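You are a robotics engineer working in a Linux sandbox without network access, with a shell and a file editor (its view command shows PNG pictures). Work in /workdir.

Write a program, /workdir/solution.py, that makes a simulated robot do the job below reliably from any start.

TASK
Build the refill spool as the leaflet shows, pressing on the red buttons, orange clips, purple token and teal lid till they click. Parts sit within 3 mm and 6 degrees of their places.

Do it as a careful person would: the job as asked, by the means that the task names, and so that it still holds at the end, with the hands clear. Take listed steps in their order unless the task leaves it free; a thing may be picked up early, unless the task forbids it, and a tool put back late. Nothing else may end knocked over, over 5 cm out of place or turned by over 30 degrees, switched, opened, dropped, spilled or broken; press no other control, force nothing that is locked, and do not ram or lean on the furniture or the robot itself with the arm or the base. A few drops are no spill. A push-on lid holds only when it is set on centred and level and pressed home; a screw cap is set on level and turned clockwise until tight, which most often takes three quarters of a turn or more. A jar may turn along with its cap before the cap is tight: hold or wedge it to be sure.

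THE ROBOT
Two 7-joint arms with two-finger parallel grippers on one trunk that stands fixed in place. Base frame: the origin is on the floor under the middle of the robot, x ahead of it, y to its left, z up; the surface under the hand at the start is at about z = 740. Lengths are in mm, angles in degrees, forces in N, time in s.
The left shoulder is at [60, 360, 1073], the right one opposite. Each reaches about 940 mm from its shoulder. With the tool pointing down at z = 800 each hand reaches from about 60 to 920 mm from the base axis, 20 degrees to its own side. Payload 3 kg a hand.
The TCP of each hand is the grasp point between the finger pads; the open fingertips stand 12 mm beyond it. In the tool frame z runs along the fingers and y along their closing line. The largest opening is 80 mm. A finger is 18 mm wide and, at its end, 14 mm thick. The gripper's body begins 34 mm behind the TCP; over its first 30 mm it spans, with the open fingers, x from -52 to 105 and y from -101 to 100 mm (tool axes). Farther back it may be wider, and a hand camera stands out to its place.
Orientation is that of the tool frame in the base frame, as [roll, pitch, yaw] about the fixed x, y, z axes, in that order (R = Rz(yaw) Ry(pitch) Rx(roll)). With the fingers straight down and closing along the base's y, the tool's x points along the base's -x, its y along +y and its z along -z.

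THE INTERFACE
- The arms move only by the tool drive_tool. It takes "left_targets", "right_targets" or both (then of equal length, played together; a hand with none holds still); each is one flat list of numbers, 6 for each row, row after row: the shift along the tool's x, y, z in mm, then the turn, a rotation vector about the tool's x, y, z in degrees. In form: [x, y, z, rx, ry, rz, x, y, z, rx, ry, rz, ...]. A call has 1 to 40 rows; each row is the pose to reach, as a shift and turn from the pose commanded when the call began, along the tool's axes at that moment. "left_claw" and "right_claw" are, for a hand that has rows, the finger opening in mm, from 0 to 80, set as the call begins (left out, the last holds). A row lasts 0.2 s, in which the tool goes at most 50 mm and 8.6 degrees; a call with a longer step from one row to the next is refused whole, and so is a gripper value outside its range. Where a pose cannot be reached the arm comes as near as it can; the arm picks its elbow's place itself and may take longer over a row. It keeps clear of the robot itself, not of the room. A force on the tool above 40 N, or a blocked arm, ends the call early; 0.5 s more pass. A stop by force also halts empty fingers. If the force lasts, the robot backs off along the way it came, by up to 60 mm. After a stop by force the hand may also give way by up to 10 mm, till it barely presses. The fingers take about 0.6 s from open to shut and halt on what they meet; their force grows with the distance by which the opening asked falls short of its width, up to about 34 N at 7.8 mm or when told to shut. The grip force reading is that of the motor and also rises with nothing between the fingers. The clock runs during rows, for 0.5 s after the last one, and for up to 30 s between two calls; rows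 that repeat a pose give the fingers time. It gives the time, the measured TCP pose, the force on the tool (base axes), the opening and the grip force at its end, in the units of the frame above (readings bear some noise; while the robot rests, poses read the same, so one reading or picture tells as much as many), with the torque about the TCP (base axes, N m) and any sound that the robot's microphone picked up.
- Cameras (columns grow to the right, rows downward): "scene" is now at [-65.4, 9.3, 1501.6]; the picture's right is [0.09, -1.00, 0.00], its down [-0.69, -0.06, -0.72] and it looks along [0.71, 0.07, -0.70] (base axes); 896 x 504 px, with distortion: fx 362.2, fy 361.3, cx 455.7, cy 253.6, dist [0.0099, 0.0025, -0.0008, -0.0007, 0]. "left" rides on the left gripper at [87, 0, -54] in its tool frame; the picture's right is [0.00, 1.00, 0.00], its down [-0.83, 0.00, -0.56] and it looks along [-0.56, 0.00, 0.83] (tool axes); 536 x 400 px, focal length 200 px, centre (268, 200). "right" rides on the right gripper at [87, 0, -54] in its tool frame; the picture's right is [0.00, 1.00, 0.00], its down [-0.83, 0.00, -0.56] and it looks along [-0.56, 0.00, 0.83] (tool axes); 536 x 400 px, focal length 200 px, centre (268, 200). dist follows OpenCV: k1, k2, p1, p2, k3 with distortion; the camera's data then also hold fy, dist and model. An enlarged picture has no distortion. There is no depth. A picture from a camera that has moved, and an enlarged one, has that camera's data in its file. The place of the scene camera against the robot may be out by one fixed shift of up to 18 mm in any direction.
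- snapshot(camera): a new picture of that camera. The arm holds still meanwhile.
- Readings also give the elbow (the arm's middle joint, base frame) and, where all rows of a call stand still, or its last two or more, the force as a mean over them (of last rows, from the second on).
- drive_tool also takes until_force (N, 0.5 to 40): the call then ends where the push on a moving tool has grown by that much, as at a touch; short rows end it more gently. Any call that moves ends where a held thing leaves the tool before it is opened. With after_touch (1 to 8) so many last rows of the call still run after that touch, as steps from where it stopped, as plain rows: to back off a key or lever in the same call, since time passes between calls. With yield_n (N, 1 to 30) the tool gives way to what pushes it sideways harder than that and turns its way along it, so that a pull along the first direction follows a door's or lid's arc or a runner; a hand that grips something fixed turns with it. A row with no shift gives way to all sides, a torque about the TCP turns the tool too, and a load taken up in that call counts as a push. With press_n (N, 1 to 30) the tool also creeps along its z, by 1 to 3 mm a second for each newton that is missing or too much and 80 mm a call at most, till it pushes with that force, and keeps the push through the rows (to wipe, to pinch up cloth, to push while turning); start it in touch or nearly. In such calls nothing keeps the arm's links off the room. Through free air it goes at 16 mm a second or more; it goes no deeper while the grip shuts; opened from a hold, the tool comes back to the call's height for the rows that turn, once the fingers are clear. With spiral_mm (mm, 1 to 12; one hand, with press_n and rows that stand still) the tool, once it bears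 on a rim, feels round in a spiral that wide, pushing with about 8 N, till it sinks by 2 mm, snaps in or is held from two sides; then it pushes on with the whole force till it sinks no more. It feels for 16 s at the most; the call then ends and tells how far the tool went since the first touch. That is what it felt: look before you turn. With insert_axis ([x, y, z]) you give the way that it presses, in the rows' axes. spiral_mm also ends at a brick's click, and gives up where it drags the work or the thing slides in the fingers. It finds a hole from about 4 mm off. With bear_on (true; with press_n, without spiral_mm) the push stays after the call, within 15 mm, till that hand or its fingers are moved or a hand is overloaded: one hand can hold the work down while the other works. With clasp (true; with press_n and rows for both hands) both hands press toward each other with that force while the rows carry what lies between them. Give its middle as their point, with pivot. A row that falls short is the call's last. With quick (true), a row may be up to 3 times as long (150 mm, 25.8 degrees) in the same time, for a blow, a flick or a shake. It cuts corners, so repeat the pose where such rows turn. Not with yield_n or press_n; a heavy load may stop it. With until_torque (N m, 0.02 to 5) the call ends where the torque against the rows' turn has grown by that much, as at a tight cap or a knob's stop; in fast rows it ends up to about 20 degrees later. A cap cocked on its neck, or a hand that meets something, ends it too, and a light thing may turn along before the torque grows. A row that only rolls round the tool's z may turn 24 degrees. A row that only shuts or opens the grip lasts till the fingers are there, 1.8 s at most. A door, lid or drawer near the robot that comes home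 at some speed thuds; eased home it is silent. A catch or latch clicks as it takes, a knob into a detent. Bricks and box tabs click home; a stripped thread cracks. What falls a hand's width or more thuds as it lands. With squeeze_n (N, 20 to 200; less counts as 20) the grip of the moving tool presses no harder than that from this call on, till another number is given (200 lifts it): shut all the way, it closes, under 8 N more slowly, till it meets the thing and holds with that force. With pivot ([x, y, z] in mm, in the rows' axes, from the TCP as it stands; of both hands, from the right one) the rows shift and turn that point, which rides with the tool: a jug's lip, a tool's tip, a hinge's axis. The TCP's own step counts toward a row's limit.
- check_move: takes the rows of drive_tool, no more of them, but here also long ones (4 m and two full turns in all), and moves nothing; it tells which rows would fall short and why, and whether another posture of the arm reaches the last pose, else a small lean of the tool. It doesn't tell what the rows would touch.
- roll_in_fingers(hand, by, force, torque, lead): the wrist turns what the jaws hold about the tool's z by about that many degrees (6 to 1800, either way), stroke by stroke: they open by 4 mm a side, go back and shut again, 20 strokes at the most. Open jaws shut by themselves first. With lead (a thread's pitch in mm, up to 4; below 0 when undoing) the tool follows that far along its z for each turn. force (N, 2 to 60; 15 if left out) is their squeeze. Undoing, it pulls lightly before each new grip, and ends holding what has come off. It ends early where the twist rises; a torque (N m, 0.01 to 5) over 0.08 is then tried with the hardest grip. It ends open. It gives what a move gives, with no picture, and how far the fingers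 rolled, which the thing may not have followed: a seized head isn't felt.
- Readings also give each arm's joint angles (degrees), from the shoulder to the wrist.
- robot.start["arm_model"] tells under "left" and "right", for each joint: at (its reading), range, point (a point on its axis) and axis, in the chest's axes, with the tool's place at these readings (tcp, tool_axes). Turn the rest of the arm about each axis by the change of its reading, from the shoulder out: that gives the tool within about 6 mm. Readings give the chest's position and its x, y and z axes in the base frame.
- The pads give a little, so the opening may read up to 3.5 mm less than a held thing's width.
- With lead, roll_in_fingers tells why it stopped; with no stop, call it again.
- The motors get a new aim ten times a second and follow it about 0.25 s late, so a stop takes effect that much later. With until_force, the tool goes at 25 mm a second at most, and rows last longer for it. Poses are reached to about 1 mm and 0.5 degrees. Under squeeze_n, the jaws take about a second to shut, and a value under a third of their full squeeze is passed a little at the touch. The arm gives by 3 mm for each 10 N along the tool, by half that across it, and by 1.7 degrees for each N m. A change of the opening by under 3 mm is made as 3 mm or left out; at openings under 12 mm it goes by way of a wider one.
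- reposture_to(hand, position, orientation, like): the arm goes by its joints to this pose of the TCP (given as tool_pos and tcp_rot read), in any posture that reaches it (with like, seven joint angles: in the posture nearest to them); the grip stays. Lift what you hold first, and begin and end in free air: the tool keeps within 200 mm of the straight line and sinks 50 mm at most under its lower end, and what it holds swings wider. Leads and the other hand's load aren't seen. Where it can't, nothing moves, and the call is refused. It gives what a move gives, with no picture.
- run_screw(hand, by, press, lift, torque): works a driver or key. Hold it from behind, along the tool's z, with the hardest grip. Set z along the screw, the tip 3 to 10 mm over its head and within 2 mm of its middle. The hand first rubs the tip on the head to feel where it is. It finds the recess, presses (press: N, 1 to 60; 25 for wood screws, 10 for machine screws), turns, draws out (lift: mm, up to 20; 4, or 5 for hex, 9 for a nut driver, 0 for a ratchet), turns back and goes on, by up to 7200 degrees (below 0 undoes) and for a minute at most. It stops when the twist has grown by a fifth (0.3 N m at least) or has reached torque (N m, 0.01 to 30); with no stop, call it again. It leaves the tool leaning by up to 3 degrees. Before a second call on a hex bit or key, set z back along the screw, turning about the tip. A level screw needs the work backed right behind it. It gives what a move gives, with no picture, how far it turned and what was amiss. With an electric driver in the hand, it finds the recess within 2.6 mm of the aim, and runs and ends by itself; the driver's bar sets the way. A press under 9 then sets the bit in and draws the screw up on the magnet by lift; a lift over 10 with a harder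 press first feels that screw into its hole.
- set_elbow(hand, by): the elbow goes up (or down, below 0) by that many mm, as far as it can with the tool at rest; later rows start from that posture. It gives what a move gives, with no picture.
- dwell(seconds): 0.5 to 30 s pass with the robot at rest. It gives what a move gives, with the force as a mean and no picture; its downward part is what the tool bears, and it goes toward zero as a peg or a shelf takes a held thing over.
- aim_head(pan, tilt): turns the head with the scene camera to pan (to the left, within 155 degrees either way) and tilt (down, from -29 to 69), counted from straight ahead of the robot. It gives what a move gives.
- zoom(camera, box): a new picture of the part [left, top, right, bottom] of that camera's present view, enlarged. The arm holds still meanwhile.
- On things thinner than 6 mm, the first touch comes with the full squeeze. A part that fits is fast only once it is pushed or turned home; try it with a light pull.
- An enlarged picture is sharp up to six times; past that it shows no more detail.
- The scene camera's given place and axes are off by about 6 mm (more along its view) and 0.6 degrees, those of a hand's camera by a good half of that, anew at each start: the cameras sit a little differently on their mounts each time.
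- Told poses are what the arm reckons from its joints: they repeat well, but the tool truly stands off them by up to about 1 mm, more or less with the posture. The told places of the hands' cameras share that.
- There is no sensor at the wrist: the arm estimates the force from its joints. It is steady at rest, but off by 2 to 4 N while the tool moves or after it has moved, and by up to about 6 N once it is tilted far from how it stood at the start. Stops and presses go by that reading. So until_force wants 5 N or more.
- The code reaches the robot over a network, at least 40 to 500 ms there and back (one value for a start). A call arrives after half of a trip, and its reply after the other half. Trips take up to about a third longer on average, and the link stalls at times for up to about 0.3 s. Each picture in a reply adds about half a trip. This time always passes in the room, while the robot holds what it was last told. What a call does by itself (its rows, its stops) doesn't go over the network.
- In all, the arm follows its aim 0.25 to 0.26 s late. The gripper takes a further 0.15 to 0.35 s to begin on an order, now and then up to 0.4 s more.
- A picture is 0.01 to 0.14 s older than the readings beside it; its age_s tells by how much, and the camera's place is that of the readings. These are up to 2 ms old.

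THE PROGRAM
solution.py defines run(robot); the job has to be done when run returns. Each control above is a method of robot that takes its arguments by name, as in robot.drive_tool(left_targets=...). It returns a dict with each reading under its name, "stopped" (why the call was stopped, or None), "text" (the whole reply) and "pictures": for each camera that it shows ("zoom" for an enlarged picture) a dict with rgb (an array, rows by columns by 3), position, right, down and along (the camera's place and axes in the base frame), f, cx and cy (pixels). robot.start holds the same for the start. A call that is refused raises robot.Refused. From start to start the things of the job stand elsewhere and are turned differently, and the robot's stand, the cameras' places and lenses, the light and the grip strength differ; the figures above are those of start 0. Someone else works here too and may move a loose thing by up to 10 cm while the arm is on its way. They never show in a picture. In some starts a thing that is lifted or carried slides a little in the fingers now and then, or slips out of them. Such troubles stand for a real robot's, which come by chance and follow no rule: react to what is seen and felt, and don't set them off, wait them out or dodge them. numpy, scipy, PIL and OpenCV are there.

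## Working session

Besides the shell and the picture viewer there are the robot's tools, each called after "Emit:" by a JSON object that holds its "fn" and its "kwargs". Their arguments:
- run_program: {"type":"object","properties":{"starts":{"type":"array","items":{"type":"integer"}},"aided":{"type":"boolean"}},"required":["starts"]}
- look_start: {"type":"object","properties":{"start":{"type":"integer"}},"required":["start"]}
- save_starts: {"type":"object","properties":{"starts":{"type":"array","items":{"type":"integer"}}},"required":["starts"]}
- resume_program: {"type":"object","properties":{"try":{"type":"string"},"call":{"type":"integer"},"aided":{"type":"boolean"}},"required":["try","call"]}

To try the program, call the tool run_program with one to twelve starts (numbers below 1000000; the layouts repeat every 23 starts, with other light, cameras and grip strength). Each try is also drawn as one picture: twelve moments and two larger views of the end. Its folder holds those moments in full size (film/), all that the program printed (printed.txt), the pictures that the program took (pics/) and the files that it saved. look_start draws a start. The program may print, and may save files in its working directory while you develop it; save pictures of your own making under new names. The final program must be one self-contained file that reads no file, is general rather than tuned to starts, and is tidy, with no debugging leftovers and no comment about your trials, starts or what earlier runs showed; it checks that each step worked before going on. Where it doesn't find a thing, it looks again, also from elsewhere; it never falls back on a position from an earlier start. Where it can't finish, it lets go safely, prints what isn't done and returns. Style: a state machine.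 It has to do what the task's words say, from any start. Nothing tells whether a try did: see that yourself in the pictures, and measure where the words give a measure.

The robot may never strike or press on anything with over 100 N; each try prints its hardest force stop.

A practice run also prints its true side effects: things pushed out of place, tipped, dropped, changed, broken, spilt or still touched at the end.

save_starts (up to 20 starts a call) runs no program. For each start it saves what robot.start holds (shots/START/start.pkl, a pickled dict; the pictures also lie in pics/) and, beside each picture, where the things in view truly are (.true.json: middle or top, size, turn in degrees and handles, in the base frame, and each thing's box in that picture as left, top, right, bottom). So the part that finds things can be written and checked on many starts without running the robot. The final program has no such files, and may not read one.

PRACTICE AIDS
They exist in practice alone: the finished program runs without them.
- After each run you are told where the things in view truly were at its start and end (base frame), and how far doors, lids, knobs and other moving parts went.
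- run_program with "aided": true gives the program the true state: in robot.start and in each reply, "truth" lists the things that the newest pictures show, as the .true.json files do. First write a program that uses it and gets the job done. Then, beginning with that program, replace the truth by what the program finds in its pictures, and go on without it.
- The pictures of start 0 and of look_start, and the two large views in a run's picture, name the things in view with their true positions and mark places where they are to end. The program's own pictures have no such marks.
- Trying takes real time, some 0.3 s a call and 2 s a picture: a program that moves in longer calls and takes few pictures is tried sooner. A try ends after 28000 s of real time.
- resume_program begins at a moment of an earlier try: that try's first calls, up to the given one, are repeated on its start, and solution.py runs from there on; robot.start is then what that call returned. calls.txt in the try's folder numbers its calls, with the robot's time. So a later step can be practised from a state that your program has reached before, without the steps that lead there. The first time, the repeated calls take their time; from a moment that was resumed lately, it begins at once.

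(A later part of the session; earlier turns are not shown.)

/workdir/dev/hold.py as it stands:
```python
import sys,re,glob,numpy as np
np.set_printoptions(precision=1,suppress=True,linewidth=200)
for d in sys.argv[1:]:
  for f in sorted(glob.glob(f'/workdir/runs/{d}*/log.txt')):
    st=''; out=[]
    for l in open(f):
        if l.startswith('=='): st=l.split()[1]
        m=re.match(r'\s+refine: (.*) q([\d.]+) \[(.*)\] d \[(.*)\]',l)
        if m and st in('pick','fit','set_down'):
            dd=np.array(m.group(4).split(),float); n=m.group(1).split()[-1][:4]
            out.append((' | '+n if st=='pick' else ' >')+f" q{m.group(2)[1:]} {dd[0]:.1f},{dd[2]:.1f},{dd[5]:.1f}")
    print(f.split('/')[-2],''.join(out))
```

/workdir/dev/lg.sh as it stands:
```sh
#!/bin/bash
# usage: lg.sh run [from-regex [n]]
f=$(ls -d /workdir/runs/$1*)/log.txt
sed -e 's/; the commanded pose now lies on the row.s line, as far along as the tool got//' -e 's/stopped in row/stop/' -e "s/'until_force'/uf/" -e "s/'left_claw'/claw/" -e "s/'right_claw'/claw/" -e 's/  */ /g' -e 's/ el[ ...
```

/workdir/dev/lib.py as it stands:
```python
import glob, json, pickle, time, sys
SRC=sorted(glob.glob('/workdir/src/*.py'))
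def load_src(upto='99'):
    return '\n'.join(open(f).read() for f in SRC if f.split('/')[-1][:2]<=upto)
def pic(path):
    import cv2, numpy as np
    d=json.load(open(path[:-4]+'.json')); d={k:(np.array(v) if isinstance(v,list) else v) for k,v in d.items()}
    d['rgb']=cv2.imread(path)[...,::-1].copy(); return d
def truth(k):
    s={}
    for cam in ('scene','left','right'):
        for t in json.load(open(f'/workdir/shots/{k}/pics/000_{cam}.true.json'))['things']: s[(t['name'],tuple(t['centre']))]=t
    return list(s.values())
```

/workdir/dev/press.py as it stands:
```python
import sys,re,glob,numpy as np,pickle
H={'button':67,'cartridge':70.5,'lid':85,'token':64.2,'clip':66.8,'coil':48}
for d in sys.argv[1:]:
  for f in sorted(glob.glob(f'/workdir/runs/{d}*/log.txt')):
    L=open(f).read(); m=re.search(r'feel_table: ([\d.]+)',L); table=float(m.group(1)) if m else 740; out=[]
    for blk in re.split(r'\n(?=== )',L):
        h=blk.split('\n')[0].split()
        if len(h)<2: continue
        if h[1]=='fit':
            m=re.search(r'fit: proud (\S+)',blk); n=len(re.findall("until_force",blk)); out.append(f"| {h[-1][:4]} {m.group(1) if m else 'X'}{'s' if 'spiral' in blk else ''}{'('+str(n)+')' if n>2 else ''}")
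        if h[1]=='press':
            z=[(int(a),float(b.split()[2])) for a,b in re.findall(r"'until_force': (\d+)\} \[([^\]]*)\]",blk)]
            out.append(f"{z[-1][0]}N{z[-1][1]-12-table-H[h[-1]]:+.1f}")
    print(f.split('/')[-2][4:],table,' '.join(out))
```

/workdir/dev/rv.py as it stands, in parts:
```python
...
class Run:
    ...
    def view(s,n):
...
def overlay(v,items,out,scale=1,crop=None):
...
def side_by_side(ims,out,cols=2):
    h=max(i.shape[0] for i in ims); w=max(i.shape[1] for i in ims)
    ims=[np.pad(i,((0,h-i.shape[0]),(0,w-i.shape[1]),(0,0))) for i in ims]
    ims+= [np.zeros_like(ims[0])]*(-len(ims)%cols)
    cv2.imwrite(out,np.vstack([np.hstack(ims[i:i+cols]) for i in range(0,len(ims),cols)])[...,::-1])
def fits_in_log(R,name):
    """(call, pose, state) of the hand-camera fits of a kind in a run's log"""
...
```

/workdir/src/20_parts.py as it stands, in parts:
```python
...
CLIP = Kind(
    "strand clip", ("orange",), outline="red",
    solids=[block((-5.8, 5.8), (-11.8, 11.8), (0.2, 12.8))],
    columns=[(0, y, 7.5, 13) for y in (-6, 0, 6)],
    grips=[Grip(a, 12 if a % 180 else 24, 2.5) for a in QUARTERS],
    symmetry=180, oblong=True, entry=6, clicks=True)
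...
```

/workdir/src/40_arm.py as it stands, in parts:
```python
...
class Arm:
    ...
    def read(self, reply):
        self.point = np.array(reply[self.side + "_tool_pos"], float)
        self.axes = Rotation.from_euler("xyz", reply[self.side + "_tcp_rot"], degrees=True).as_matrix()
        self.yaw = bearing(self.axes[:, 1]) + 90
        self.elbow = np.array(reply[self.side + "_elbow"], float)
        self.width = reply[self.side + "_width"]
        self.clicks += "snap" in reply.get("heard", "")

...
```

```bash
cd /workdir; python3 dev/press.py 020; python3 dev/hold.py 020
```

```text
start10 740.3 | stav -0.6 | stav -0.3 | stav -0.3 | stav 0.5(7) | coil 19.7 8N-0.1 | flan -0.0 | butt 0.9 22N+0.7 | butt 1.1s 22N+0.4 | butt 1.2 22N+0.7 | butt 0.7 15N+0.7 | slee -0.2 | cart 23.1 8N+0.6 | lid 0.8 15N+0.2 | toke 0.0 8N+0.9 | clip 0.8 22N+0.2 | clip 0.7 22N-0.1
start11 740.1 | stav -0.1 | stav -0.3 | stav -0.5 | stav 0.2 | coil 20.1 8N+0.0 | flan -0.2 | butt 1.2 22N+0.5 | butt 1.0s 15N+0.9 | butt 1.6s 22N+0.5 | butt 0.9 22N+0.6 | slee -0.4 | cart 22.7 8N+0.5 | lid 1.1 15N+1.5 | toke 0.1 8N+1.0 | clip 1.1 15N+0.4 | clip 0.4 15N+0.3
start23 740.6 | stav -0.4 | stav -0.4 | stav -0.5 | stav -0.7 | coil 19.2 8N-0.8 | flan -0.1 | butt 0.9s 22N-0.5 | butt 1.3s 22N+0.2 | butt 1.0 15N+0.0 | butt 2.3s 22N-0.5 | slee -0.2 | cart 23.0 8N-0.3 | lid 1.1 15N+1.2 | toke -0.2s 8N+1.0 | clip 1.2 22N+0.2 | clip 0.7 22N-0.1
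start24 741.4 | stav 0.3 | stav 0.4 | stav 0.1 | stav -0.8 | coil 19.8 8N-0.1 | flan -0.5 | butt X | butt 1.4s 22N+0.1 | butt 1.6s 30N-1.1 | butt 1.2 22N+0.6 | butt 1.7s 22N+0.7 | slee -0.8 | cart 22.8 8N+0.7 | lid 0.9 15N-0.1 | toke -0.2s 8N-0.2 | clip 0.7s 22N-1.3 | clip 0.4 15N-1.3
start26 740.3 | stav X | stav -0.3 | stav -0.7 | stav 0.6(4) | stav -0.7 | coil 20.1 8N+0.0 | flan -0.4 | butt 1.5s 15N+0.7 | butt 1.1s 15N+0.5 | butt 1.1s 15N+0.6 | butt 1.4 22N+0.4 | slee X | slee 0.2 | cart 23.1 8N+0.5 | lid X
start28 740.4 | stav -0.1 | stav 0.2 | stav 0.2 | stav -0.4 | coil 19.5 8N+0.1 | flan -0.1 | butt 1.3 22N+0.7 | butt 1.0 22N+0.6 | butt 1.3 15N+0.7 | butt 1.3 22N+0.6 | slee -0.4 | cart 46.3(4) 22N+0.9 | lid 1.0 22N-0.2 | toke 0.3 8N+0.8 | clip 0.7 8N+0.3 | clip 0.6 15N+0.9
start4 740.5 | stav -0.1 | stav 0.0 | stav 0.2 | stav -0.2 | coil 19.9 8N-0.3 | flan 0.3 | butt 1.2 22N+0.4 | butt X | butt 1.4 22N+0.1 | butt 1.3 22N+0.2 | butt 0.6s 22N+0.4 | slee 0.0 | cart 23.0 8N+0.4 | lid 1.0 22N+0.4 | toke 0.2s 8N+1.2 | clip -0.8 8N+0.4 | clip 0.9 15N+0.5
start7 739.1 | stav -0.2 | stav -0.5 | stav 0.0 | stav 0.4 | coil 21.9 8N+1.0 | flan -0.6 | butt 0.8s 22N+0.6 | butt 1.0s 22N+1.4 | butt 1.5s 22N+1.6 | butt 1.1s 22N+1.5 | slee -0.2 | cart 22.7 8N+2.3 | lid 0.8 22N+0.2 | toke -0.5s 8N+1.1 | clip 0.7s 22N+0.3 | clip 0.9s 22N+0.5
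020_start10  | butt q.00 0.2,0.0,0.0 | butt q.78 -0.2,0.4,-0.5 | butt q.00 0.0,0.0,0.0 | butt q.00 0.1,0.0,0.0 | butt q.77 0.1,-0.0,-0.8 | flan q.99 -0.2,0.0,0.0 | flan q.95 -0.5,-0.0,-0.1 | stav q.83 -0.1,0.0,0.0 | stav q.84 0.4,0.6,-0.8 > q.79 -0.1,-0.4,0.1 | stav q.78 0.1,0.0,0.0 | stav q.85 0.7,0.8,-1.2 > q.77 -0.1,-0.6,-0.2 | stav q.83 0.0,0.0,0.0 | stav q.90 0.7,0.5,-0.5 > q.72 0.2,0.1,-0.2 | stav q.87 -0.4,0.0,0.0 | stav q.87 0.2,0.5,-0.4 | stav q.82 -0.2,0.0,0.0 | stav q.88 0.6,0.2,-0.4 > q.63 -0.8,0.6,0.2 | coil q.60 -0.1,0.0,0.0 | coil q.57 -0.1,0.3,0.0 > q.56 0.1,0.1,0.0 | flan q.76 0.1,0.0,0.0 | flan q.89 -0.3,0.3,0.1 > q.88 -0.3,0.1,-0.1 | butt q.00 0.3,0.0,0.0 | butt q.78 -0.6,-0.1,-0.6 > q.70 -0.3,0.2,0.9 | butt q.00 -0.3,0.0,0.0 | butt q.78 -0.5,0.2,-0.5 > q.78 -0.7,-0.1,0.4 | butt q.00 -0.2,0.0,0.0 | butt q.77 -0.1,-0.1,-0.1 > q.75 0.2,-0.2,-0.5 | butt q.00 -0.1,0.0,0.0 | butt q.78 -0.4,0.0,-0.1 > q.75 0.6,-0.1,0.6 | slee q.71 0.4,0.0,0.0 | slee q.71 -1.1,-0.2,0.8 > q.61 0.5,0.3,-1.4 | cart q.92 0.2,0.0,0.0 | cart q.86 -0.1,0.1,-0.0 > q.82 -0.5,-0.8,-0.6 | lid q.99 -0.4,0.0,0.0 | lid q.94 -0.5,0.1,-0.2 | lid q.00 -0.3,0.0,0.0 | lid q.95 -0.3,0.1,-0.5 > q.87 -0.7,-0.2,0.2 | toke q.83 -0.1,0.0,0.0 | toke q.85 0.7,0.9,1.6 > q.86 -0.2,-0.2,-0.6 | clip q.96 0.4,0.0,0.0 | clip q.79 -0.3,0.5,0.2 > q.79 -0.1,-0.2,-0.1 | clip q.96 -0.2,0.0,0.0 | clip q.77 -0.1,0.2,0.1 > q.77 -0.1,0.3,0.0
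020_start11  | flan q.99 0.0,0.0,0.0 | flan q.94 -0.5,0.3,0.2 | stav q.82 0.0,0.0,0.0 | stav q.91 0.7,0.4,-0.9 > q.81 0.3,0.1,0.0 | stav q.84 0.1,0.0,0.0 | stav q.84 0.5,1.0,-0.6 > q.78 0.2,-0.1,-0.0 | stav q.83 -0.4,0.0,0.0 | stav q.78 0.5,0.9,-0.3 > q.58 1.4,-0.5,-0.1 | stav q.86 -0.1,0.0,0.0 | stav q.54 1.0,0.4,-0.2 > q.67 -1.5,0.1,0.1 | coil q.71 -0.2,0.0,0.0 | coil q.66 0.0,-0.1,-0.0 > q.59 -0.2,0.0,0.0 | flan q.82 0.1,0.0,0.0 | flan q.78 -0.1,-0.0,-0.1 > q.78 0.1,-0.3,0.1 | butt q.00 0.2,0.0,0.0 | butt q.58 -0.4,-0.5,-0.2 > q.56 -0.4,-0.4,0.6 | butt q.00 -0.0,0.0,0.0 | butt q.77 -0.4,0.1,-0.2 > q.77 0.4,-0.1,-0.5 | butt q.00 -0.0,0.0,0.0 | butt q.53 0.2,0.1,-0.1 > q.56 -0.1,-0.2,1.1 | butt q.00 0.0,0.0,0.0 | butt q.78 -0.5,0.3,-0.4 > q.77 0.4,-0.2,-0.1 | slee q.96 0.0,0.0,0.0 | slee q.89 -0.2,0.4,0.4 > q.77 -0.1,-0.1,0.2 | cart q.76 0.2,0.0,0.0 | cart q.76 0.0,-0.7,-0.3 | cart q.91 -0.2,0.0,0.0 | cart q.85 0.0,0.1,-0.2 > q.79 -0.5,-1.2,-0.5 | lid q.96 0.0,0.0,0.0 | lid q.89 -0.4,-0.0,-0.0 | lid q.96 -0.0,0.0,0.0 | lid q.88 -0.1,-0.2,-0.8 > q.75 -0.0,-0.1,-0.2 | toke q.97 -0.1,0.0,0.0 | toke q.67 -0.2,-0.2,0.4 > q.70 -0.1,-0.1,1.2 | clip q.98 0.0,0.0,0.0 | clip q.59 -0.1,0.0,0.1 > q.59 0.1,-0.1,0.0 | clip q.98 0.1,0.0,0.0 | clip q.59 -0.2,0.1,-0.0 > q.59 -0.1,0.2,-0.0
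020_start23  | butt q.00 -0.2,0.0,0.0 | butt q.78 -0.2,-0.2,-0.4 | butt q.00 0.4,0.0,0.0 | butt q.79 -0.3,0.2,-0.2 | flan q.98 0.1,0.0,0.0 | flan q.92 -0.1,-0.2,0.3 | stav q.77 -0.1,0.0,0.0 | stav q.75 0.9,1.1,0.5 > q.73 0.1,-0.3,-0.3 | stav q.82 -0.1,0.0,0.0 | stav q.75 1.0,1.5,0.2 > q.63 -0.5,0.4,-0.1 | stav q.79 -0.4,0.0,0.0 | stav q.89 0.7,0.5,-0.5 > q.60 1.2,-0.4,0.1 | stav q.83 0.1,0.0,0.0 | stav q.82 1.1,0.6,-0.2 > q.54 -0.8,-0.3,0.2 | coil q.71 -0.3,0.0,0.0 | coil q.34 0.5,-0.2,-0.2 > q.60 1.9,-0.0,0.3 | flan q.89 -0.3,0.0,0.0 | flan q.87 0.2,0.0,0.2 > q.84 -0.1,0.2,-0.0 | butt q.00 0.1,0.0,0.0 | butt q.79 -0.2,0.1,-0.5 > q.77 -0.1,-0.4,0.3 | butt q.00 0.0,0.0,0.0 | butt q.76 -0.3,-0.1,-0.1 > q.76 -0.5,-0.2,-0.2 | butt q.00 -0.2,0.0,0.0 | butt q.74 -0.6,-0.2,-0.2 > q.77 0.2,-0.3,0.2 | butt q.00 0.1,0.0,0.0 | butt q.78 -0.1,-0.0,-0.5 > q.78 -0.5,1.1,0.6 | slee q.80 0.5,0.0,0.0 | slee q.75 -0.6,0.2,1.0 > q.65 0.4,-0.2,0.1 | cart q.91 0.1,0.0,0.0 | cart q.82 0.0,-0.6,-0.9 > q.85 -0.3,-0.6,-0.1 | lid q.00 0.0,0.0,0.0 | lid q.00 -0.3,0.0,0.0 | lid q.94 -0.0,0.1,-0.9 | lid q.00 -0.3,0.0,0.0 | lid q.94 -0.6,-0.1,-0.3 > q.85 0.1,-0.0,0.1 | toke q.99 -0.2,0.0,0.0 | toke q.84 0.8,1.0,1.3 > q.84 -0.1,0.1,-0.1 | clip q.96 -0.1,0.0,0.0 | clip q.79 -0.1,-0.1,-0.1 > q.77 -0.1,0.5,0.1 | clip q.97 -0.0,0.0,0.0 | clip q.79 -0.2,0.1,0.0 > q.76 0.6,0.0,0.2
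020_start24  | butt q.00 0.1,0.0,0.0 | butt q.75 -0.5,-0.4,-0.3 | flan q.99 0.2,0.0,0.0 | flan q.92 0.3,0.4,-0.1 | stav q.80 0.1,0.0,0.0 | stav q.84 0.8,0.4,-0.5 > q.72 -0.2,0.4,0.1 | stav q.83 0.6,0.0,0.0 | stav q.87 0.1,0.2,-0.5 > q.70 0.6,0.1,-0.1 | stav q.85 0.6,0.0,0.0 | stav q.74 0.6,0.7,-0.2 > q.70 1.0,-0.2,-0.4 | stav q.82 -0.1,0.0,0.0 | stav q.65 0.7,0.9,-0.6 > q.60 -2.0,-0.1,-0.4 | coil q.67 0.0,0.0,0.0 | coil q.63 0.4,0.1,0.2 > q.65 -0.2,-0.3,-0.0 | flan q.90 -0.0,0.0,0.0 | flan q.87 0.1,-0.2,0.0 > q.89 0.5,-4.1,0.0 | butt q.00 -0.4,0.0,0.0 | butt q.77 -0.3,-0.5,0.2 | butt q.00 -0.1,0.0,0.0 | butt q.77 -0.3,-0.2,-0.3 > q.74 -0.8,-0.2,0.6 | butt q.00 -0.1,0.0,0.0 | butt q.81 -0.5,-0.5,-0.1 > q.79 -0.2,-1.0,-0.4 | butt q.00 0.1,0.0,0.0 | butt q.78 -0.7,0.0,-0.3 > q.78 0.6,0.3,0.2 | butt q.00 0.0,0.0,0.0 | butt q.79 -0.8,-0.1,-0.4 > q.78 0.1,-0.3,0.0 | slee q.82 0.2,0.0,0.0 | slee q.89 -0.5,0.4,0.2 > q.81 -0.3,-0.6,0.2 | cart q.92 -0.1,0.0,0.0 | cart q.92 0.0,0.3,-0.2 | cart q.84 0.5,0.0,0.0 | cart q.82 0.0,-0.2,-0.9 > q.80 0.1,-0.2,-0.2 | lid q.95 0.2,0.0,0.0 | lid q.92 -0.1,-0.3,-0.1 | lid q.85 -0.1,0.0,0.0 | lid q.94 -0.7,-0.5,-0.1 > q.92 0.8,-0.2,-0.1 | toke q.00 -0.0,0.0,0.0 | toke q.81 0.6,0.7,1.5 > q.80 -0.5,-0.1,-0.3 | clip q.00 0.0,0.0,0.0 | clip q.96 0.3,0.0,0.0 | clip q.74 0.2,-0.2,0.3 > q.82 0.1,-0.0,0.2 | clip q.96 -0.2,0.0,0.0 | clip q.74 0.0,-0.1,-0.0 > q.76 0.4,-0.2,0.1
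020_start26  | flan q.99 -0.1,0.0,0.0 | flan q.93 -0.2,0.3,-0.1 | stav q.80 0.1,0.0,0.0 | stav q.86 0.9,0.4,-0.8 | stav q.82 0.2,0.0,0.0 | stav q.77 0.9,0.9,-0.9 > q.61 0.5,0.4,0.8 | stav q.81 0.1,0.0,0.0 | stav q.80 1.7,1.1,0.0 > q.67 -1.0,-0.7,-0.2 | stav q.90 -0.9,0.0,0.0 | stav q.84 1.4,0.5,-0.2 > q.63 1.2,0.5,0.0 | stav q.81 -0.1,0.0,0.0 | stav q.79 1.2,1.0,0.0 > q.65 -0.1,-0.4,-0.6 | coil q.53 -0.4,0.0,0.0 | coil q.56 0.4,0.2,0.3 > q.56 -0.6,0.2,-0.0 | flan q.91 0.2,0.0,0.0 | flan q.83 -0.1,0.3,-0.1 > q.80 -0.6,0.0,-0.2 | butt q.00 0.2,0.0,0.0 | butt q.74 -0.5,-0.1,-0.4 > q.77 -0.6,-0.3,0.4 | butt q.00 0.2,0.0,0.0 | butt q.79 -0.4,-0.1,-0.6 > q.80 0.8,-0.1,-0.2 | butt q.00 -0.1,0.0,0.0 | butt q.79 -0.3,0.2,-0.2 > q.78 -0.8,-0.2,0.2 | butt q.00 0.2,0.0,0.0 | butt q.76 -0.3,-0.0,-0.3 > q.75 0.4,0.3,0.2 | slee q.86 -0.0,0.0,0.0 | slee q.80 -0.5,0.2,0.2 | slee q.73 0.6,0.0,0.0 | slee q.78 -0.7,0.0,0.1 > q.73 0.7,-5.0,-0.1 | cart q.92 0.4,0.0,0.0 | cart q.92 0.2,0.3,0.1 | cart q.92 -0.1,0.0,0.0 | cart q.85 -0.1,-0.1,-0.9 > q.84 -0.5,-0.7,-0.2 | lid q.95 0.4,0.0,0.0 | lid q.91 0.2,-0.1,-0.5 | lid q.94 -0.2,0.0,0.0 | lid q.95 -0.4,-0.3,-0.6
020_start28  | butt q.00 0.0,0.0,0.0 | butt q.00 -0.1,0.0,0.0 | butt q.79 -0.2,-0.4,-0.1 | flan q.99 -0.3,0.0,0.0 | flan q.94 -0.3,0.0,0.2 | stav q.86 -0.4,0.0,0.0 | stav q.68 0.8,0.8,0.0 > q.65 -0.2,-0.3,-0.6 | stav q.81 -0.0,0.0,0.0 | stav q.77 0.8,0.3,-0.2 > q.58 -1.0,0.3,-0.4 | stav q.82 -0.3,0.0,0.0 | stav q.87 0.7,0.1,-0.7 > q.75 0.6,0.3,0.1 | stav q.81 0.3,0.0,0.0 | stav q.74 0.8,0.6,-0.4 > q.64 1.2,-0.4,-0.2 | coil q.74 -0.3,0.0,0.0 | coil q.61 0.0,-0.0,-0.1 > q.57 0.2,-0.3,0.1 | flan q.92 -0.2,0.0,0.0 | flan q.92 0.2,-0.1,0.0 > q.92 -0.0,0.0,0.1 | butt q.00 -0.1,0.0,0.0 | butt q.77 -0.5,-0.0,-0.5 > q.53 0.3,0.2,-0.8 | butt q.00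 -0.1,0.0,0.0 | butt q.76 -0.3,-0.1,-0.7 > q.74 -0.3,-0.2,0.7 | butt q.00 -0.1,0.0,0.0 | butt q.78 0.3,0.0,-0.4 > q.78 -0.5,0.2,-0.7 | butt q.13 -2.4,1.0,0.5 > q.78 -0.5,-0.2,-0.2 | slee q.94 0.1,0.0,0.0 | slee q.91 -0.1,0.1,0.2 > q.80 -0.3,0.2,0.3 | cart q.91 0.7,0.0,0.0 | cart q.64 -0.1,0.3,-0.7 > q.56 0.3,0.1,-0.2 | lid q.00 0.4,0.0,0.0 | lid q.92 0.2,0.4,-1.1 | lid q.99 -0.2,0.0,0.0 | lid q.95 -0.6,-0.3,-0.3 > q.91 -0.1,-0.3,0.1 | toke q.00 -0.1,0.0,0.0 | toke q.86 0.7,1.0,1.5 > q.85 0.1,-0.4,-0.2 | clip q.96 -0.0,0.0,0.0 | clip q.79 -0.0,0.2,0.1 > q.79 -0.3,-0.1,-0.1 | clip q.99 -0.1,0.0,0.0 | clip q.73 1.7,1.1,-2.4 | clip q.98 0.2,0.0,0.0 | clip q.79 -0.3,0.3,0.1 > q.78 0.1,0.1,0.1
020_start4  | butt q.00 0.1,0.0,0.0 | butt q.80 -0.4,0.0,-0.6 | butt q.00 -0.1,0.0,0.0 | butt q.78 -0.4,-0.3,0.1 | flan q.99 0.0,0.0,0.0 | flan q.95 -0.1,0.2,0.2 | stav q.87 -0.8,0.0,0.0 | stav q.71 1.1,0.5,-1.0 > q.68 -0.8,-0.3,0.3 | stav q.85 -0.1,0.0,0.0 | stav q.82 0.9,0.3,-0.7 > q.65 0.1,0.0,0.2 | stav q.79 0.2,0.0,0.0 | stav q.82 0.5,0.6,-0.4 > q.66 0.3,-0.1,-0.1 | stav q.83 0.7,0.0,0.0 | stav q.88 0.4,0.2,-0.7 > q.63 -1.3,0.1,-0.2 | coil q.73 -0.4,0.0,0.0 | coil q.56 0.3,-0.2,0.1 > q.58 -0.0,0.2,0.1 | flan q.91 0.4,0.0,0.0 | flan q.89 -0.7,-0.0,0.0 > q.88 0.5,0.4,0.1 | butt q.00 -0.2,0.0,0.0 | butt q.77 -0.2,-0.2,-0.4 > q.78 0.0,0.1,-0.2 | butt q.00 -0.1,0.0,0.0 | butt q.79 -0.4,0.1,-0.3 > q.51 6.6,5.6,4.8 | butt q.00 0.2,0.0,0.0 | butt q.79 0.0,-0.2,-0.6 > q.77 -0.4,0.1,0.4 | butt q.00 0.0,0.0,0.0 | butt q.78 -0.6,-0.0,-0.6 > q.77 0.1,-0.3,0.2 | butt q.00 0.1,0.0,0.0 | butt q.78 -0.6,0.3,-0.2 > q.78 0.4,-0.8,0.1 | slee q.75 0.3,0.0,0.0 | slee q.73 0.1,0.3,0.0 > q.70 -0.2,-0.3,0.1 | cart q.91 -0.0,0.0,0.0 | cart q.92 -0.2,0.3,0.1 | cart q.92 0.0,0.0,0.0 | cart q.83 -0.1,0.3,-0.0 >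 q.78 0.3,-0.1,-0.2 | lid q.00 -0.0,0.0,0.0 | lid q.95 -0.6,-0.2,-0.5 > q.89 -0.2,-0.4,0.1 | toke q.00 0.2,0.0,0.0 | toke q.86 0.2,0.9,1.4 > q.86 -0.0,-0.0,-0.5 | clip q.97 0.1,0.0,0.0 | clip q.78 -0.3,0.3,0.1 > q.77 0.5,0.6,0.2 | clip q.98 -0.3,0.0,0.0 | clip q.78 -0.5,0.1,0.0 > q.77 0.4,-0.0,0.2
020_start7  | butt q.00 0.1,0.0,0.0 | butt q.73 -0.1,0.0,-0.7 | flan q.99 -0.4,0.0,0.0 | flan q.96 -0.4,-0.2,-0.1 | stav q.84 -0.2,0.0,0.0 | stav q.83 0.8,0.5,-1.0 > q.74 -0.8,-0.2,0.0 | stav q.83 -0.0,0.0,0.0 | stav q.81 0.6,0.4,-0.6 > q.64 -0.9,-0.3,-0.3 | stav q.85 0.1,0.0,0.0 | stav q.74 0.4,0.3,-0.9 > q.77 -0.0,0.4,0.3 | stav q.89 0.6,0.0,0.0 | stav q.83 0.5,0.4,0.4 > q.70 0.1,0.5,-0.2 | coil q.70 -0.4,0.0,0.0 | coil q.63 0.2,-0.2,0.2 > q.61 -0.3,-0.1,-0.2 | flan q.88 0.6,0.0,0.0 | flan q.84 -0.3,0.2,-0.0 > q.85 0.3,-0.3,-0.4 | butt q.00 0.1,0.0,0.0 | butt q.78 -0.1,0.2,-0.1 > q.75 -0.7,-0.0,0.5 | butt q.00 -0.1,0.0,0.0 | butt q.78 -0.3,0.0,-0.5 > q.75 0.0,-0.0,0.1 | butt q.00 0.1,0.0,0.0 | butt q.78 -0.4,-0.3,-0.0 > q.78 -0.7,-0.2,0.1 | butt q.00 -0.2,0.0,0.0 | butt q.73 -0.6,-0.2,-0.4 > q.76 0.0,0.0,0.1 | slee q.82 0.2,0.0,0.0 | slee q.73 -0.5,0.1,0.6 > q.70 -0.1,0.2,0.1 | cart q.91 -0.2,0.0,0.0 | cart q.84 -0.3,0.0,-0.0 > q.79 -0.3,-1.0,-0.7 | lid q.98 0.3,0.0,0.0 | lid q.94 -0.2,-0.5,0.1 | lid q.00 0.3,0.0,0.0 | lid q.93 -0.8,-0.2,-0.2 > q.82 0.1,-0.2,-0.0 | toke q.84 0.2,0.0,0.0 | toke q.83 0.8,1.2,1.2 > q.84 -0.4,-0.5,-0.1 | clip q.98 0.2,0.0,0.0 | clip q.74 -0.3,0.5,0.2 > q.76 -0.3,-0.3,-0.1 | clip q.98 -0.2,0.0,0.0 | clip q.75 0.0,0.7,0.4 > q.76 -0.1,-0.3,-0.1
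```

```bash
cd /workdir; for s in 10 23 24 28; do echo "--- $s"; grep -A12 "has been moved" runs/020_start$s/log.txt | grep "plan:\|SETB" | cut -c1-200; grep -B25 "has been moved" runs/020_start$s/log.txt | grep "plan:" | cut -c1-200; done; cat > dev/chk.py <<'E'
import sys,re,glob,numpy as np
for d in sys.argv[1:]:
  for f in sorted(glob.glob(f'/workdir/runs/{d}*/log.txt')):
    st=''; out=[]
    for l in open(f):
        if l.startswith('=='): st=l.split()[1]
        m=re.match(r'\s+refine: (.*) q([\d.]+) \[(.*)\] d \[(.*)\]',l)
        if m and st=='check':
            dd=np.array(m.group(4).split(),float); n=m.group(1).split()[-1][:4]
            out.append(f" | {n} {float(m.group(2))*100:.0f} {np.hypot(dd[0],dd[1]):.1f}"+(f",{dd[3]:.1f}" if n in('stav','coil','flan','clip') else ''))
    print(f.split('/')[-2][4:],''.join(out))
E
python3 dev/chk.py 020
```

```text
--- 10
  SETBACK the lock button has been moved
  plan: State.PICK lock button [625.12  47.02 740.3    0.  ] right grip(255,0,0) lean 0 -> [620.  -60.  740.3   0. ] seat=False cost 0.0 
--- 23
  SETBACK the vented lid has been moved
  plan: State.PICK vented lid [ 911.84 -300.41  740.6    45.7 ] right grip(300,0,0) lean 30 -> [ 815.  -300.   740.6   45.7] seat=False cost 25.2 
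--- 24
  SETBACK the strand clip has been moved
  plan: State.PICK strand clip [ 616.36 -165.77  741.4   104.53] left grip(0,0,0) lean 0 -> [656.39 153.19 795.4  121.31] seat=True cost 3.8 
--- 28
  SETBACK the lock button has been moved
  plan: State.PICK lock button [659.34  37.48 740.4    0.  ] left grip(105,0,0) lean 0 -> [605.    0.  740.4   0. ] seat=False cost 0.0 (2.3s)
start10  | stav 79 0.1,-2.0 | stav 80 0.3,-1.0 | stav 70 0.6,-1.7 | stav 74 0.9,0.7 | coil 62 1.2,-0.2 | flan 96 0.1,0.0 | butt 99 0.7 | butt 100 0.5 | butt 100 0.6 | butt 100 0.2 | slee 92 0.9 | cart 0 0.0 | lid 74 0.4 | toke 98 0.2 | clip 58 1.6,0.0 | clip 81 0.1,-0.7
start11  | stav 80 0.2,-2.3 | stav 79 0.2,-1.6 | stav 65 0.2,-2.2 | stav 74 0.2,-0.0 | coil 61 0.6,-0.0 | flan 97 0.1,-0.0 | butt 100 0.6 | butt 99 1.1 | butt 100 0.9 | butt 98 0.8 | slee 94 0.7 | cart 0 0.0 | lid 75 1.5 | toke 98 0.2 | clip 58 1.5,0.1 | clip 60 1.6,-0.1
start23  | stav 74 0.3,-1.4 | stav 69 0.8,-0.1 | stav 74 0.6,0.1 | stav 60 0.8,0.0 | coil 51 0.6,0.1 | flan 99 0.0,-0.0 | butt 100 0.9 | butt 100 1.0 | butt 100 1.0 | butt 100 1.0 | slee 98 0.2 | cart 0 0.0 | lid 75 1.4 | toke 99 0.3 | clip 54 1.6,0.1 | clip 52 0.9,-5.0
start24  | stav 75 0.2,0.7 | stav 80 0.7,1.2 | stav 75 0.2,1.5 | stav 74 0.9,-0.7 | coil 56 0.9,0.4 | flan 99 0.1,0.0 | butt 97 1.0 | butt 100 0.8 | butt 97 0.9 | butt 100 1.0 | slee 95 0.2 | cart 0 0.0 | lid 75 1.2 | toke 97 0.3 | clip 51 1.6,0.0 | clip 58 1.6,0.0
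start26  | stav 75 0.6,-1.7 | stav 78 0.7,-0.1 | stav 60 0.3,-1.8 | stav 60 0.4,-2.1 | coil 52 1.2,0.4 | flan 98 0.1,0.0 | butt 100 0.3 | butt 100 0.6 | butt 100 0.7 | butt 100 0.5 | slee 94 1.0 | cart 0 0.0
start28  | stav 82 0.2,-0.1 | stav 67 0.9,-0.8 | stav 79 0.3,2.4 | stav 69 0.4,1.0 | coil 61 0.5,-0.1 | flan 97 0.0,-0.0 | butt 97 0.5 | butt 98 0.5 | butt 99 0.3 | butt 97 0.4 | slee 94 0.3 | cart 0 0.0 | lid 75 0.5 | toke 99 0.2 | clip 57 1.6,0.0 | clip 59 1.4,0.0
start4  | stav 82 0.4,-0.6 | stav 82 0.2,-0.1 | stav 74 0.3,1.6 | stav 71 1.2,-0.7 | coil 57 1.1,-0.0 | flan 98 0.0,0.0 | butt 100 0.6 | butt 100 1.1 | butt 97 0.5 | butt 99 0.2 | slee 94 0.6 | cart 0 0.0 | lid 78 0.4 | toke 100 0.4 | clip 58 1.4,0.0 | clip 63 0.5,5.7
start7  | stav 82 0.4,-1.2 | stav 74 0.7,-0.7 | stav 82 0.2,-0.6 | stav 75 0.6,2.8 | coil 64 0.9,0.7 | flan 100 0.1,-0.0 | butt 100 0.8 | butt 100 0.8 | butt 100 1.1 | butt 100 1.3 | slee 94 0.4 | cart 0 0.0 | lid 75 0.8 | toke 99 0.4 | clip 54 1.2,-0.1 | clip 68 0.1,-2.0
```

```bash
cd /workdir; W=200 dev/lg.sh 020_start11 "plan.*strand clip" 90; tail -30 runs/020_start11/printed.txt | cut -c1-300
```

```text
 plan: State.PICK strand clip [ 672.74 -198.01 740.1 67.16] right grip(180,0,0) lean 0 -> [717.19 -39.97 794.1 96.28] seat=True cost 2.8 
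== pick #483 t861 strand clip
 #484 t866 r n14 {claw: 40.0} [ 672.4 -197.8 869.8] yaw-113.1 F [ 1.7 -0.5 -1.1] w 40.0 
 #485 t867 r n4 [ 673.1 -197.8 829.3] yaw-113.1 F [ 0.2 -1.3 -0.8] w 40.0 
 locate: strand clip q0.97 [ 672.51 -198.78 740.1 67.27] d [-0.23 -0.77 0. 0.11] 
 #487 t869 r n5 [ 672.6 -199.3 777. ] yaw-112.6 F [ 0.6 -0.2 -0.7] w 40.0 
 refine: strand clip q0.98 [ 672.54 -199.04 740.1 67.19 0. 0. ] d [ 0.03 -0.27 0. -0.08 0. 0. ] 
 #489 t872 r n6 {uf: 8} [ 672.1 -198.6 754.5] yaw-112.6 F [ 0.9 -0.2 -2.1] w 40.0 
 #490 t873 r n1 {claw: 0.0} [ 672.2 -198.7 754.6] yaw-112.6 F [ 0.8 -0.4 -1.9] w 23.6 
 refine: strand clip q0.59 [ -0.17 0. -14.46 -180.65 0. 0.14] d [-0.12 0. 0.04 -0.65 0. 0.14] 
== fit #491 t873 strand clip
 route: lift [ 15. 15. 15. 20. 41. 62. 83. 104. 105.] len 165 of 165 
 #492 t875 r n4 [ 672.4 -198.6 769.8] yaw-112.6 F [ 0. 0.3 -2.2] w 23.6 
 #493 t878 r n10 [717.7 -40.4 860.3] yaw-84.0 F [ 0.7 -1.3 -1.2] w 23.6 
 stayed: q0.59
 refine: strand clip q0.59 [ -0.12 0. -14.53 -180.94 0. 0.16] d [ 0.05 -0. -0.07 -0.29 0. 0.01] 
 locate: spool q0.75 [709.43 32.78 740.1 -83.81] d [ 0.22 0.19 0. -0.08] 
 #496 t881 r n4 [717.7 -40.4 860.2] yaw-84.0 F [ 0.7 -1.3 -1.1] w 23.6 
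 #497 t882 r n4 [717.7 -40.1 818.6] yaw-84.0 F [ 1.3 0.2 -1.6] w 23.6 
 #498 t884 r n7 {uf: 10} [717.7 -40.1 809.7] yaw-84.0 F [ 1.8 -1.5 5.1] w 23.6 
 #499 t886 r n1 {claw: 34.0} [717.6 -40.1 809.9] yaw-84.0 F [ 1.2 -0.7 -1.1] w 34.4 
 #500 t888 r n5 [717. -40.1 845.4] yaw-84.0 F [ 0.7 -0.9 -1. ] w 34.4 
 fit: proud 1.1 
== press #500 t888 strand clip
 #501 t889 r n4 {claw: 0.0} [717. -39.8 829.8] yaw-84.0 F [ 1.9 -0.3 0.1] w 0.0 
 #502 t892 r n10 {uf: 8} [717.8 -39.9 820.4] yaw-84.0 F [1.6 0.1 0.5] w 0.0 stop 9 (right hand): FORCE
 #503 t894 r n5 {uf: 8} [717.9 -39.9 820.4] yaw-84.0 F [1.5 0.1 0.7] w 0.0 stop 4 (right hand): FORCE
 #504 t896 r n15 {uf: 15} [718.2 -39.6 819.3] yaw-84.0 F [ 1.2 -0.6 -0.6] w 0.0 heard: snap stop 6 (right hand): FORCE
 #505 t896 r n1 [717.1 -39.6 819.3] yaw-84.0 F [ 0.7 -1. -0.6] w 0.0 
 #506 t898 r n5 [716.9 -39.2 849.3] yaw-84.0 F [ 0.9 -1.1 -1. ] w 0.0 
== check #506 t898 strand clip
 #507 t900 r n4 {claw: 80.0} [717.6 -39.8 881.9] yaw-83.6 F [ 0.7 -0.9 -1.4] w 80.0 
 locate: spool q0.87 [709.78 32.57 740.1 -84.1 ] d [ 0.35 -0.21 0. -0.3 ] 
 refine: strand clip q0.58 [717.64 -41.5 794.1 95.95 0. 0. ] d [ 0.36 -1.46 0. 0.05 0. 0. ] 
== survey #509 t900 strand clip
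 #510 t902 r n4 [717.5 -39.8 910.5] yaw-83.6 F [-0.5 -1.8 -1.8] w 80.0 
 #511 t906 r n17 [ 379.9 -550.1 999.8] yaw-179.7 F [ 0.1 0.5 -1.1] w 80.0 
 locate: spool q0.83 [710.53 32.18 740.1 -84.01] d [ 0.76 -0.38 0. 0.1 ] 
== plan #513 t906 strand clip
 plan: State.PICK strand clip [ 585.06 -225.7 740.1 64.38] right grip(180,0,0) lean 0 -> [702.28 105.18 794.1 95.9 ] seat=True cost 5.3 
== pick #513 t906 strand clip
 #514 t911 r n13 {claw: 40.0} [ 584.9 -226.4 870.2] yaw-115.3 F [ 1. -0.8 -1.9] w 40.0 
 #515 t913 r n4 [ 585.5 -225.6 829.6] yaw-115.4 F [-0.5 -1. -0.7] w 40.0 
 locate: strand clip q0.97 [ 584.8 -226.83 740.1 64.6 ] d [-0.25 -1.13 0. 0.21] 
 #517 t915 r n5 [ 585.1 -227.2 777.1] yaw-115.4 F [ 0.5 0.4 -0.6] w 40.0 
 refine: strand clip q0.98 [ 584.92 -227.05 740.1 64.53 0. 0. ] d [ 0.12 -0.23 0. -0.06 0. 0. ] 
 #519 t917 r n6 {uf: 8} [ 585.1 -226.9 755.2] yaw-115.4 F [ 0.3 0.2 -1.3] w 40.0 
 #520 t919 r n1 {claw: 0.0} [ 585.2 -226.7 754.2] yaw-115.4 F [ 0.4 0.1 -1.3] w 23.2 
 refine: strand clip q0.59 [ 0.08 0. -14.03 -180.16 0. -0.02] d [-0.21 0. 0.07 -0.16 0. -0.02] 
== fit #521 t919 strand clip
 route: lift [ 15. 15. 15. 15. 49. 72. 79. 75. 105.] len 386 of 352 
 #522 t921 r n4 [ 585.2 -226.7 768.6] yaw-115.4 F [ 1.2 -0.1 -0.9] w 23.2 
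 #523 t925 r n17 [702.9 105.8 859.5] yaw-84.4 F [ 0.2 -0.7 -0.9] w 23.2 
 stayed: q0.59
 refine: strand clip q0.59 [ -0.06 0. -13.84 -180.38 0. -0.04] d [-0.13 0. 0.18 -0.23 0. -0.02] 
 locate: spool q0.83 [709.12 32.56 740.1 -84.14] d [-0.66 -0.01 0. -0.03] 
 #526 t928 r n4 [701.7 105.6 859.4] yaw-84.4 F [ 0.8 -1.1 -0.7] w 23.2 
 #527 t929 r n4 [701.8 105.3 818.1] yaw-84.4 F [-0.3 0.3 -1.1] w 23.2 
 #528 t931 r n7 {uf: 10} [702. 105.5 808.6] yaw-84.4 F [ 1.3 -1.2 4.3] w 23.2 
 #529 t933 r n1 {claw: 34.0} [701.9 105.5 808.7] yaw-84.4 F [ 2.2 -0.9 -1.4] w 34.4 
 #530 t935 r n5 [701.3 104.9 845.5] yaw-84.4 F [ 0.6 -1. -0.7] w 34.4 
 fit: proud 0.4 
== press #530 t935 strand clip
 #531 t937 r n4 {claw: 0.0} [702. 105. 829.1] yaw-83.9 F [ 0.1 -1.2 -1.1] w 0.0 
 #532 t939 r n10 {uf: 8} [702.4 105.9 820.4] yaw-83.9 F [ 0.5 -1.1 -0.2] w 0.0 stop 10 (right hand): FORCE
 #533 t941 r n5 {uf: 8} [702.1 105.8 820.4] yaw-83.9 F [-0.6 -0.5 -0.2] w 0.0 stop 5 (right hand): FORCE
 #534 t943 r n15 {uf: 15} [702.5 105.7 819.2] yaw-83.9 F [-0.6 -1.5 -0.1] w 0.0 heard: snap stop 7 (right hand): FORCE
 #535 t944 r n1 [701.5 105.6 819.2] yaw-83.9 F [-0.5 -0.7 -1.8] w 0.0 
 #536 t946 r n5 [701.7 105.3 848.7] yaw-83.9 F [ 0.9 0.1 -1.4] w 0.0 
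== check #536 t946 strand clip
 #537 t948 r n4 {claw: 80.0} [698.4 103. 882. ] yaw-84.0 F [-0.1 -0.4 -1.2] w 80.0 
 locate: spool q0.84 [708.04 33.22 740.1 -81.09] d [-1.07 0.66 0. 3.05] 
 refine: strand clip q0.60 [696.93 103.74 794.1 98.84 0. 0. ] d [ 0.19 -1.6 0. -0.07 0. 0. ] 
== survey #539 t948 strand clip
 #540 t950 r n4 [698.3 103. 910. ] yaw-84.0 F [ 1.7 -1.7 -1.3] w 80.0 
 #541 t955 r n20 [ 379.3 -550.1 999.8] yaw179.9 F [ 0.2 -1. -0.3] w 80.0 
 locate: spool q0.89 [709.47 32.69 740.1 -81.02] d [ 1.42 -0.53 0. 0.07] 
== plan #543 t955 strand clip
 plan: State.DONE strand clip [ 584.8 -226.83 740.1 64.6 ] right grip(180,0,0) lean 0 -> [702.28 105.18 794.1 95.9 ] seat=True cost 5.3 
END t 954.8 cpu 34.31453668
fitted 16 of 16
```

```bash
cd /workdir; cat > /tmp/a.py <<'E'
exec(open('/workdir/dev/rv.py').read())
ims=[]
for run in ('020_start11','020_start23','020_start4'):
    R=Run(run)
    for n,a,d,st in fits_in_log(R,'strand clip'):
        if st=='check':
            v=R.view(n); ims.append(overlay(v,[(CLIP,a)],None)); print(run,n,a,d,v.rgb.shape)
side_by_side(ims,'/tmp/o.png',2)
E
python3 /tmp/a.py; ls runs/020_start11/film | head -20; cat runs/020_start11/printed.txt | head
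```

```text
020_start11 509 [717.64 -41.5  794.1   95.95   0.     0.  ] [ 0.36 -1.46  0.    0.05  0.    0.  ] (400, 536, 3)
020_start11 539 [696.93 103.74 794.1   98.84   0.     0.  ] [ 0.19 -1.6   0.   -0.07  0.    0.  ] (400, 536, 3)
020_start23 545 [758.3  -23.69 794.6  114.58   0.     0.  ] [ 0.58 -1.48  0.    0.08  0.    0.  ] (400, 536, 3)
020_start23 578 [696.59 110.04 794.6  109.52   0.     0.  ] [-0.06 -0.93  0.   -5.    0.    0.  ] (400, 536, 3)
020_start4 552 [737.83 -23.68 794.5  111.86   0.     0.  ] [ 0.6  -1.31  0.    0.04  0.    0.  ] (400, 536, 3)
020_start4 583 [685.34 114.55 794.5  115.82   0.     0.  ] [ 0.3  -0.45  0.    5.69  0.    0.  ] (400, 536, 3)
00_0s.png
01_47s.png
02_73s.png
03_118s.png
04_175s.png
05_246s.png
06_311s.png
07_428s.png
08_590s.png
09_771s.png
10_861s.png
11_956s.png
fitted 16 of 16
```

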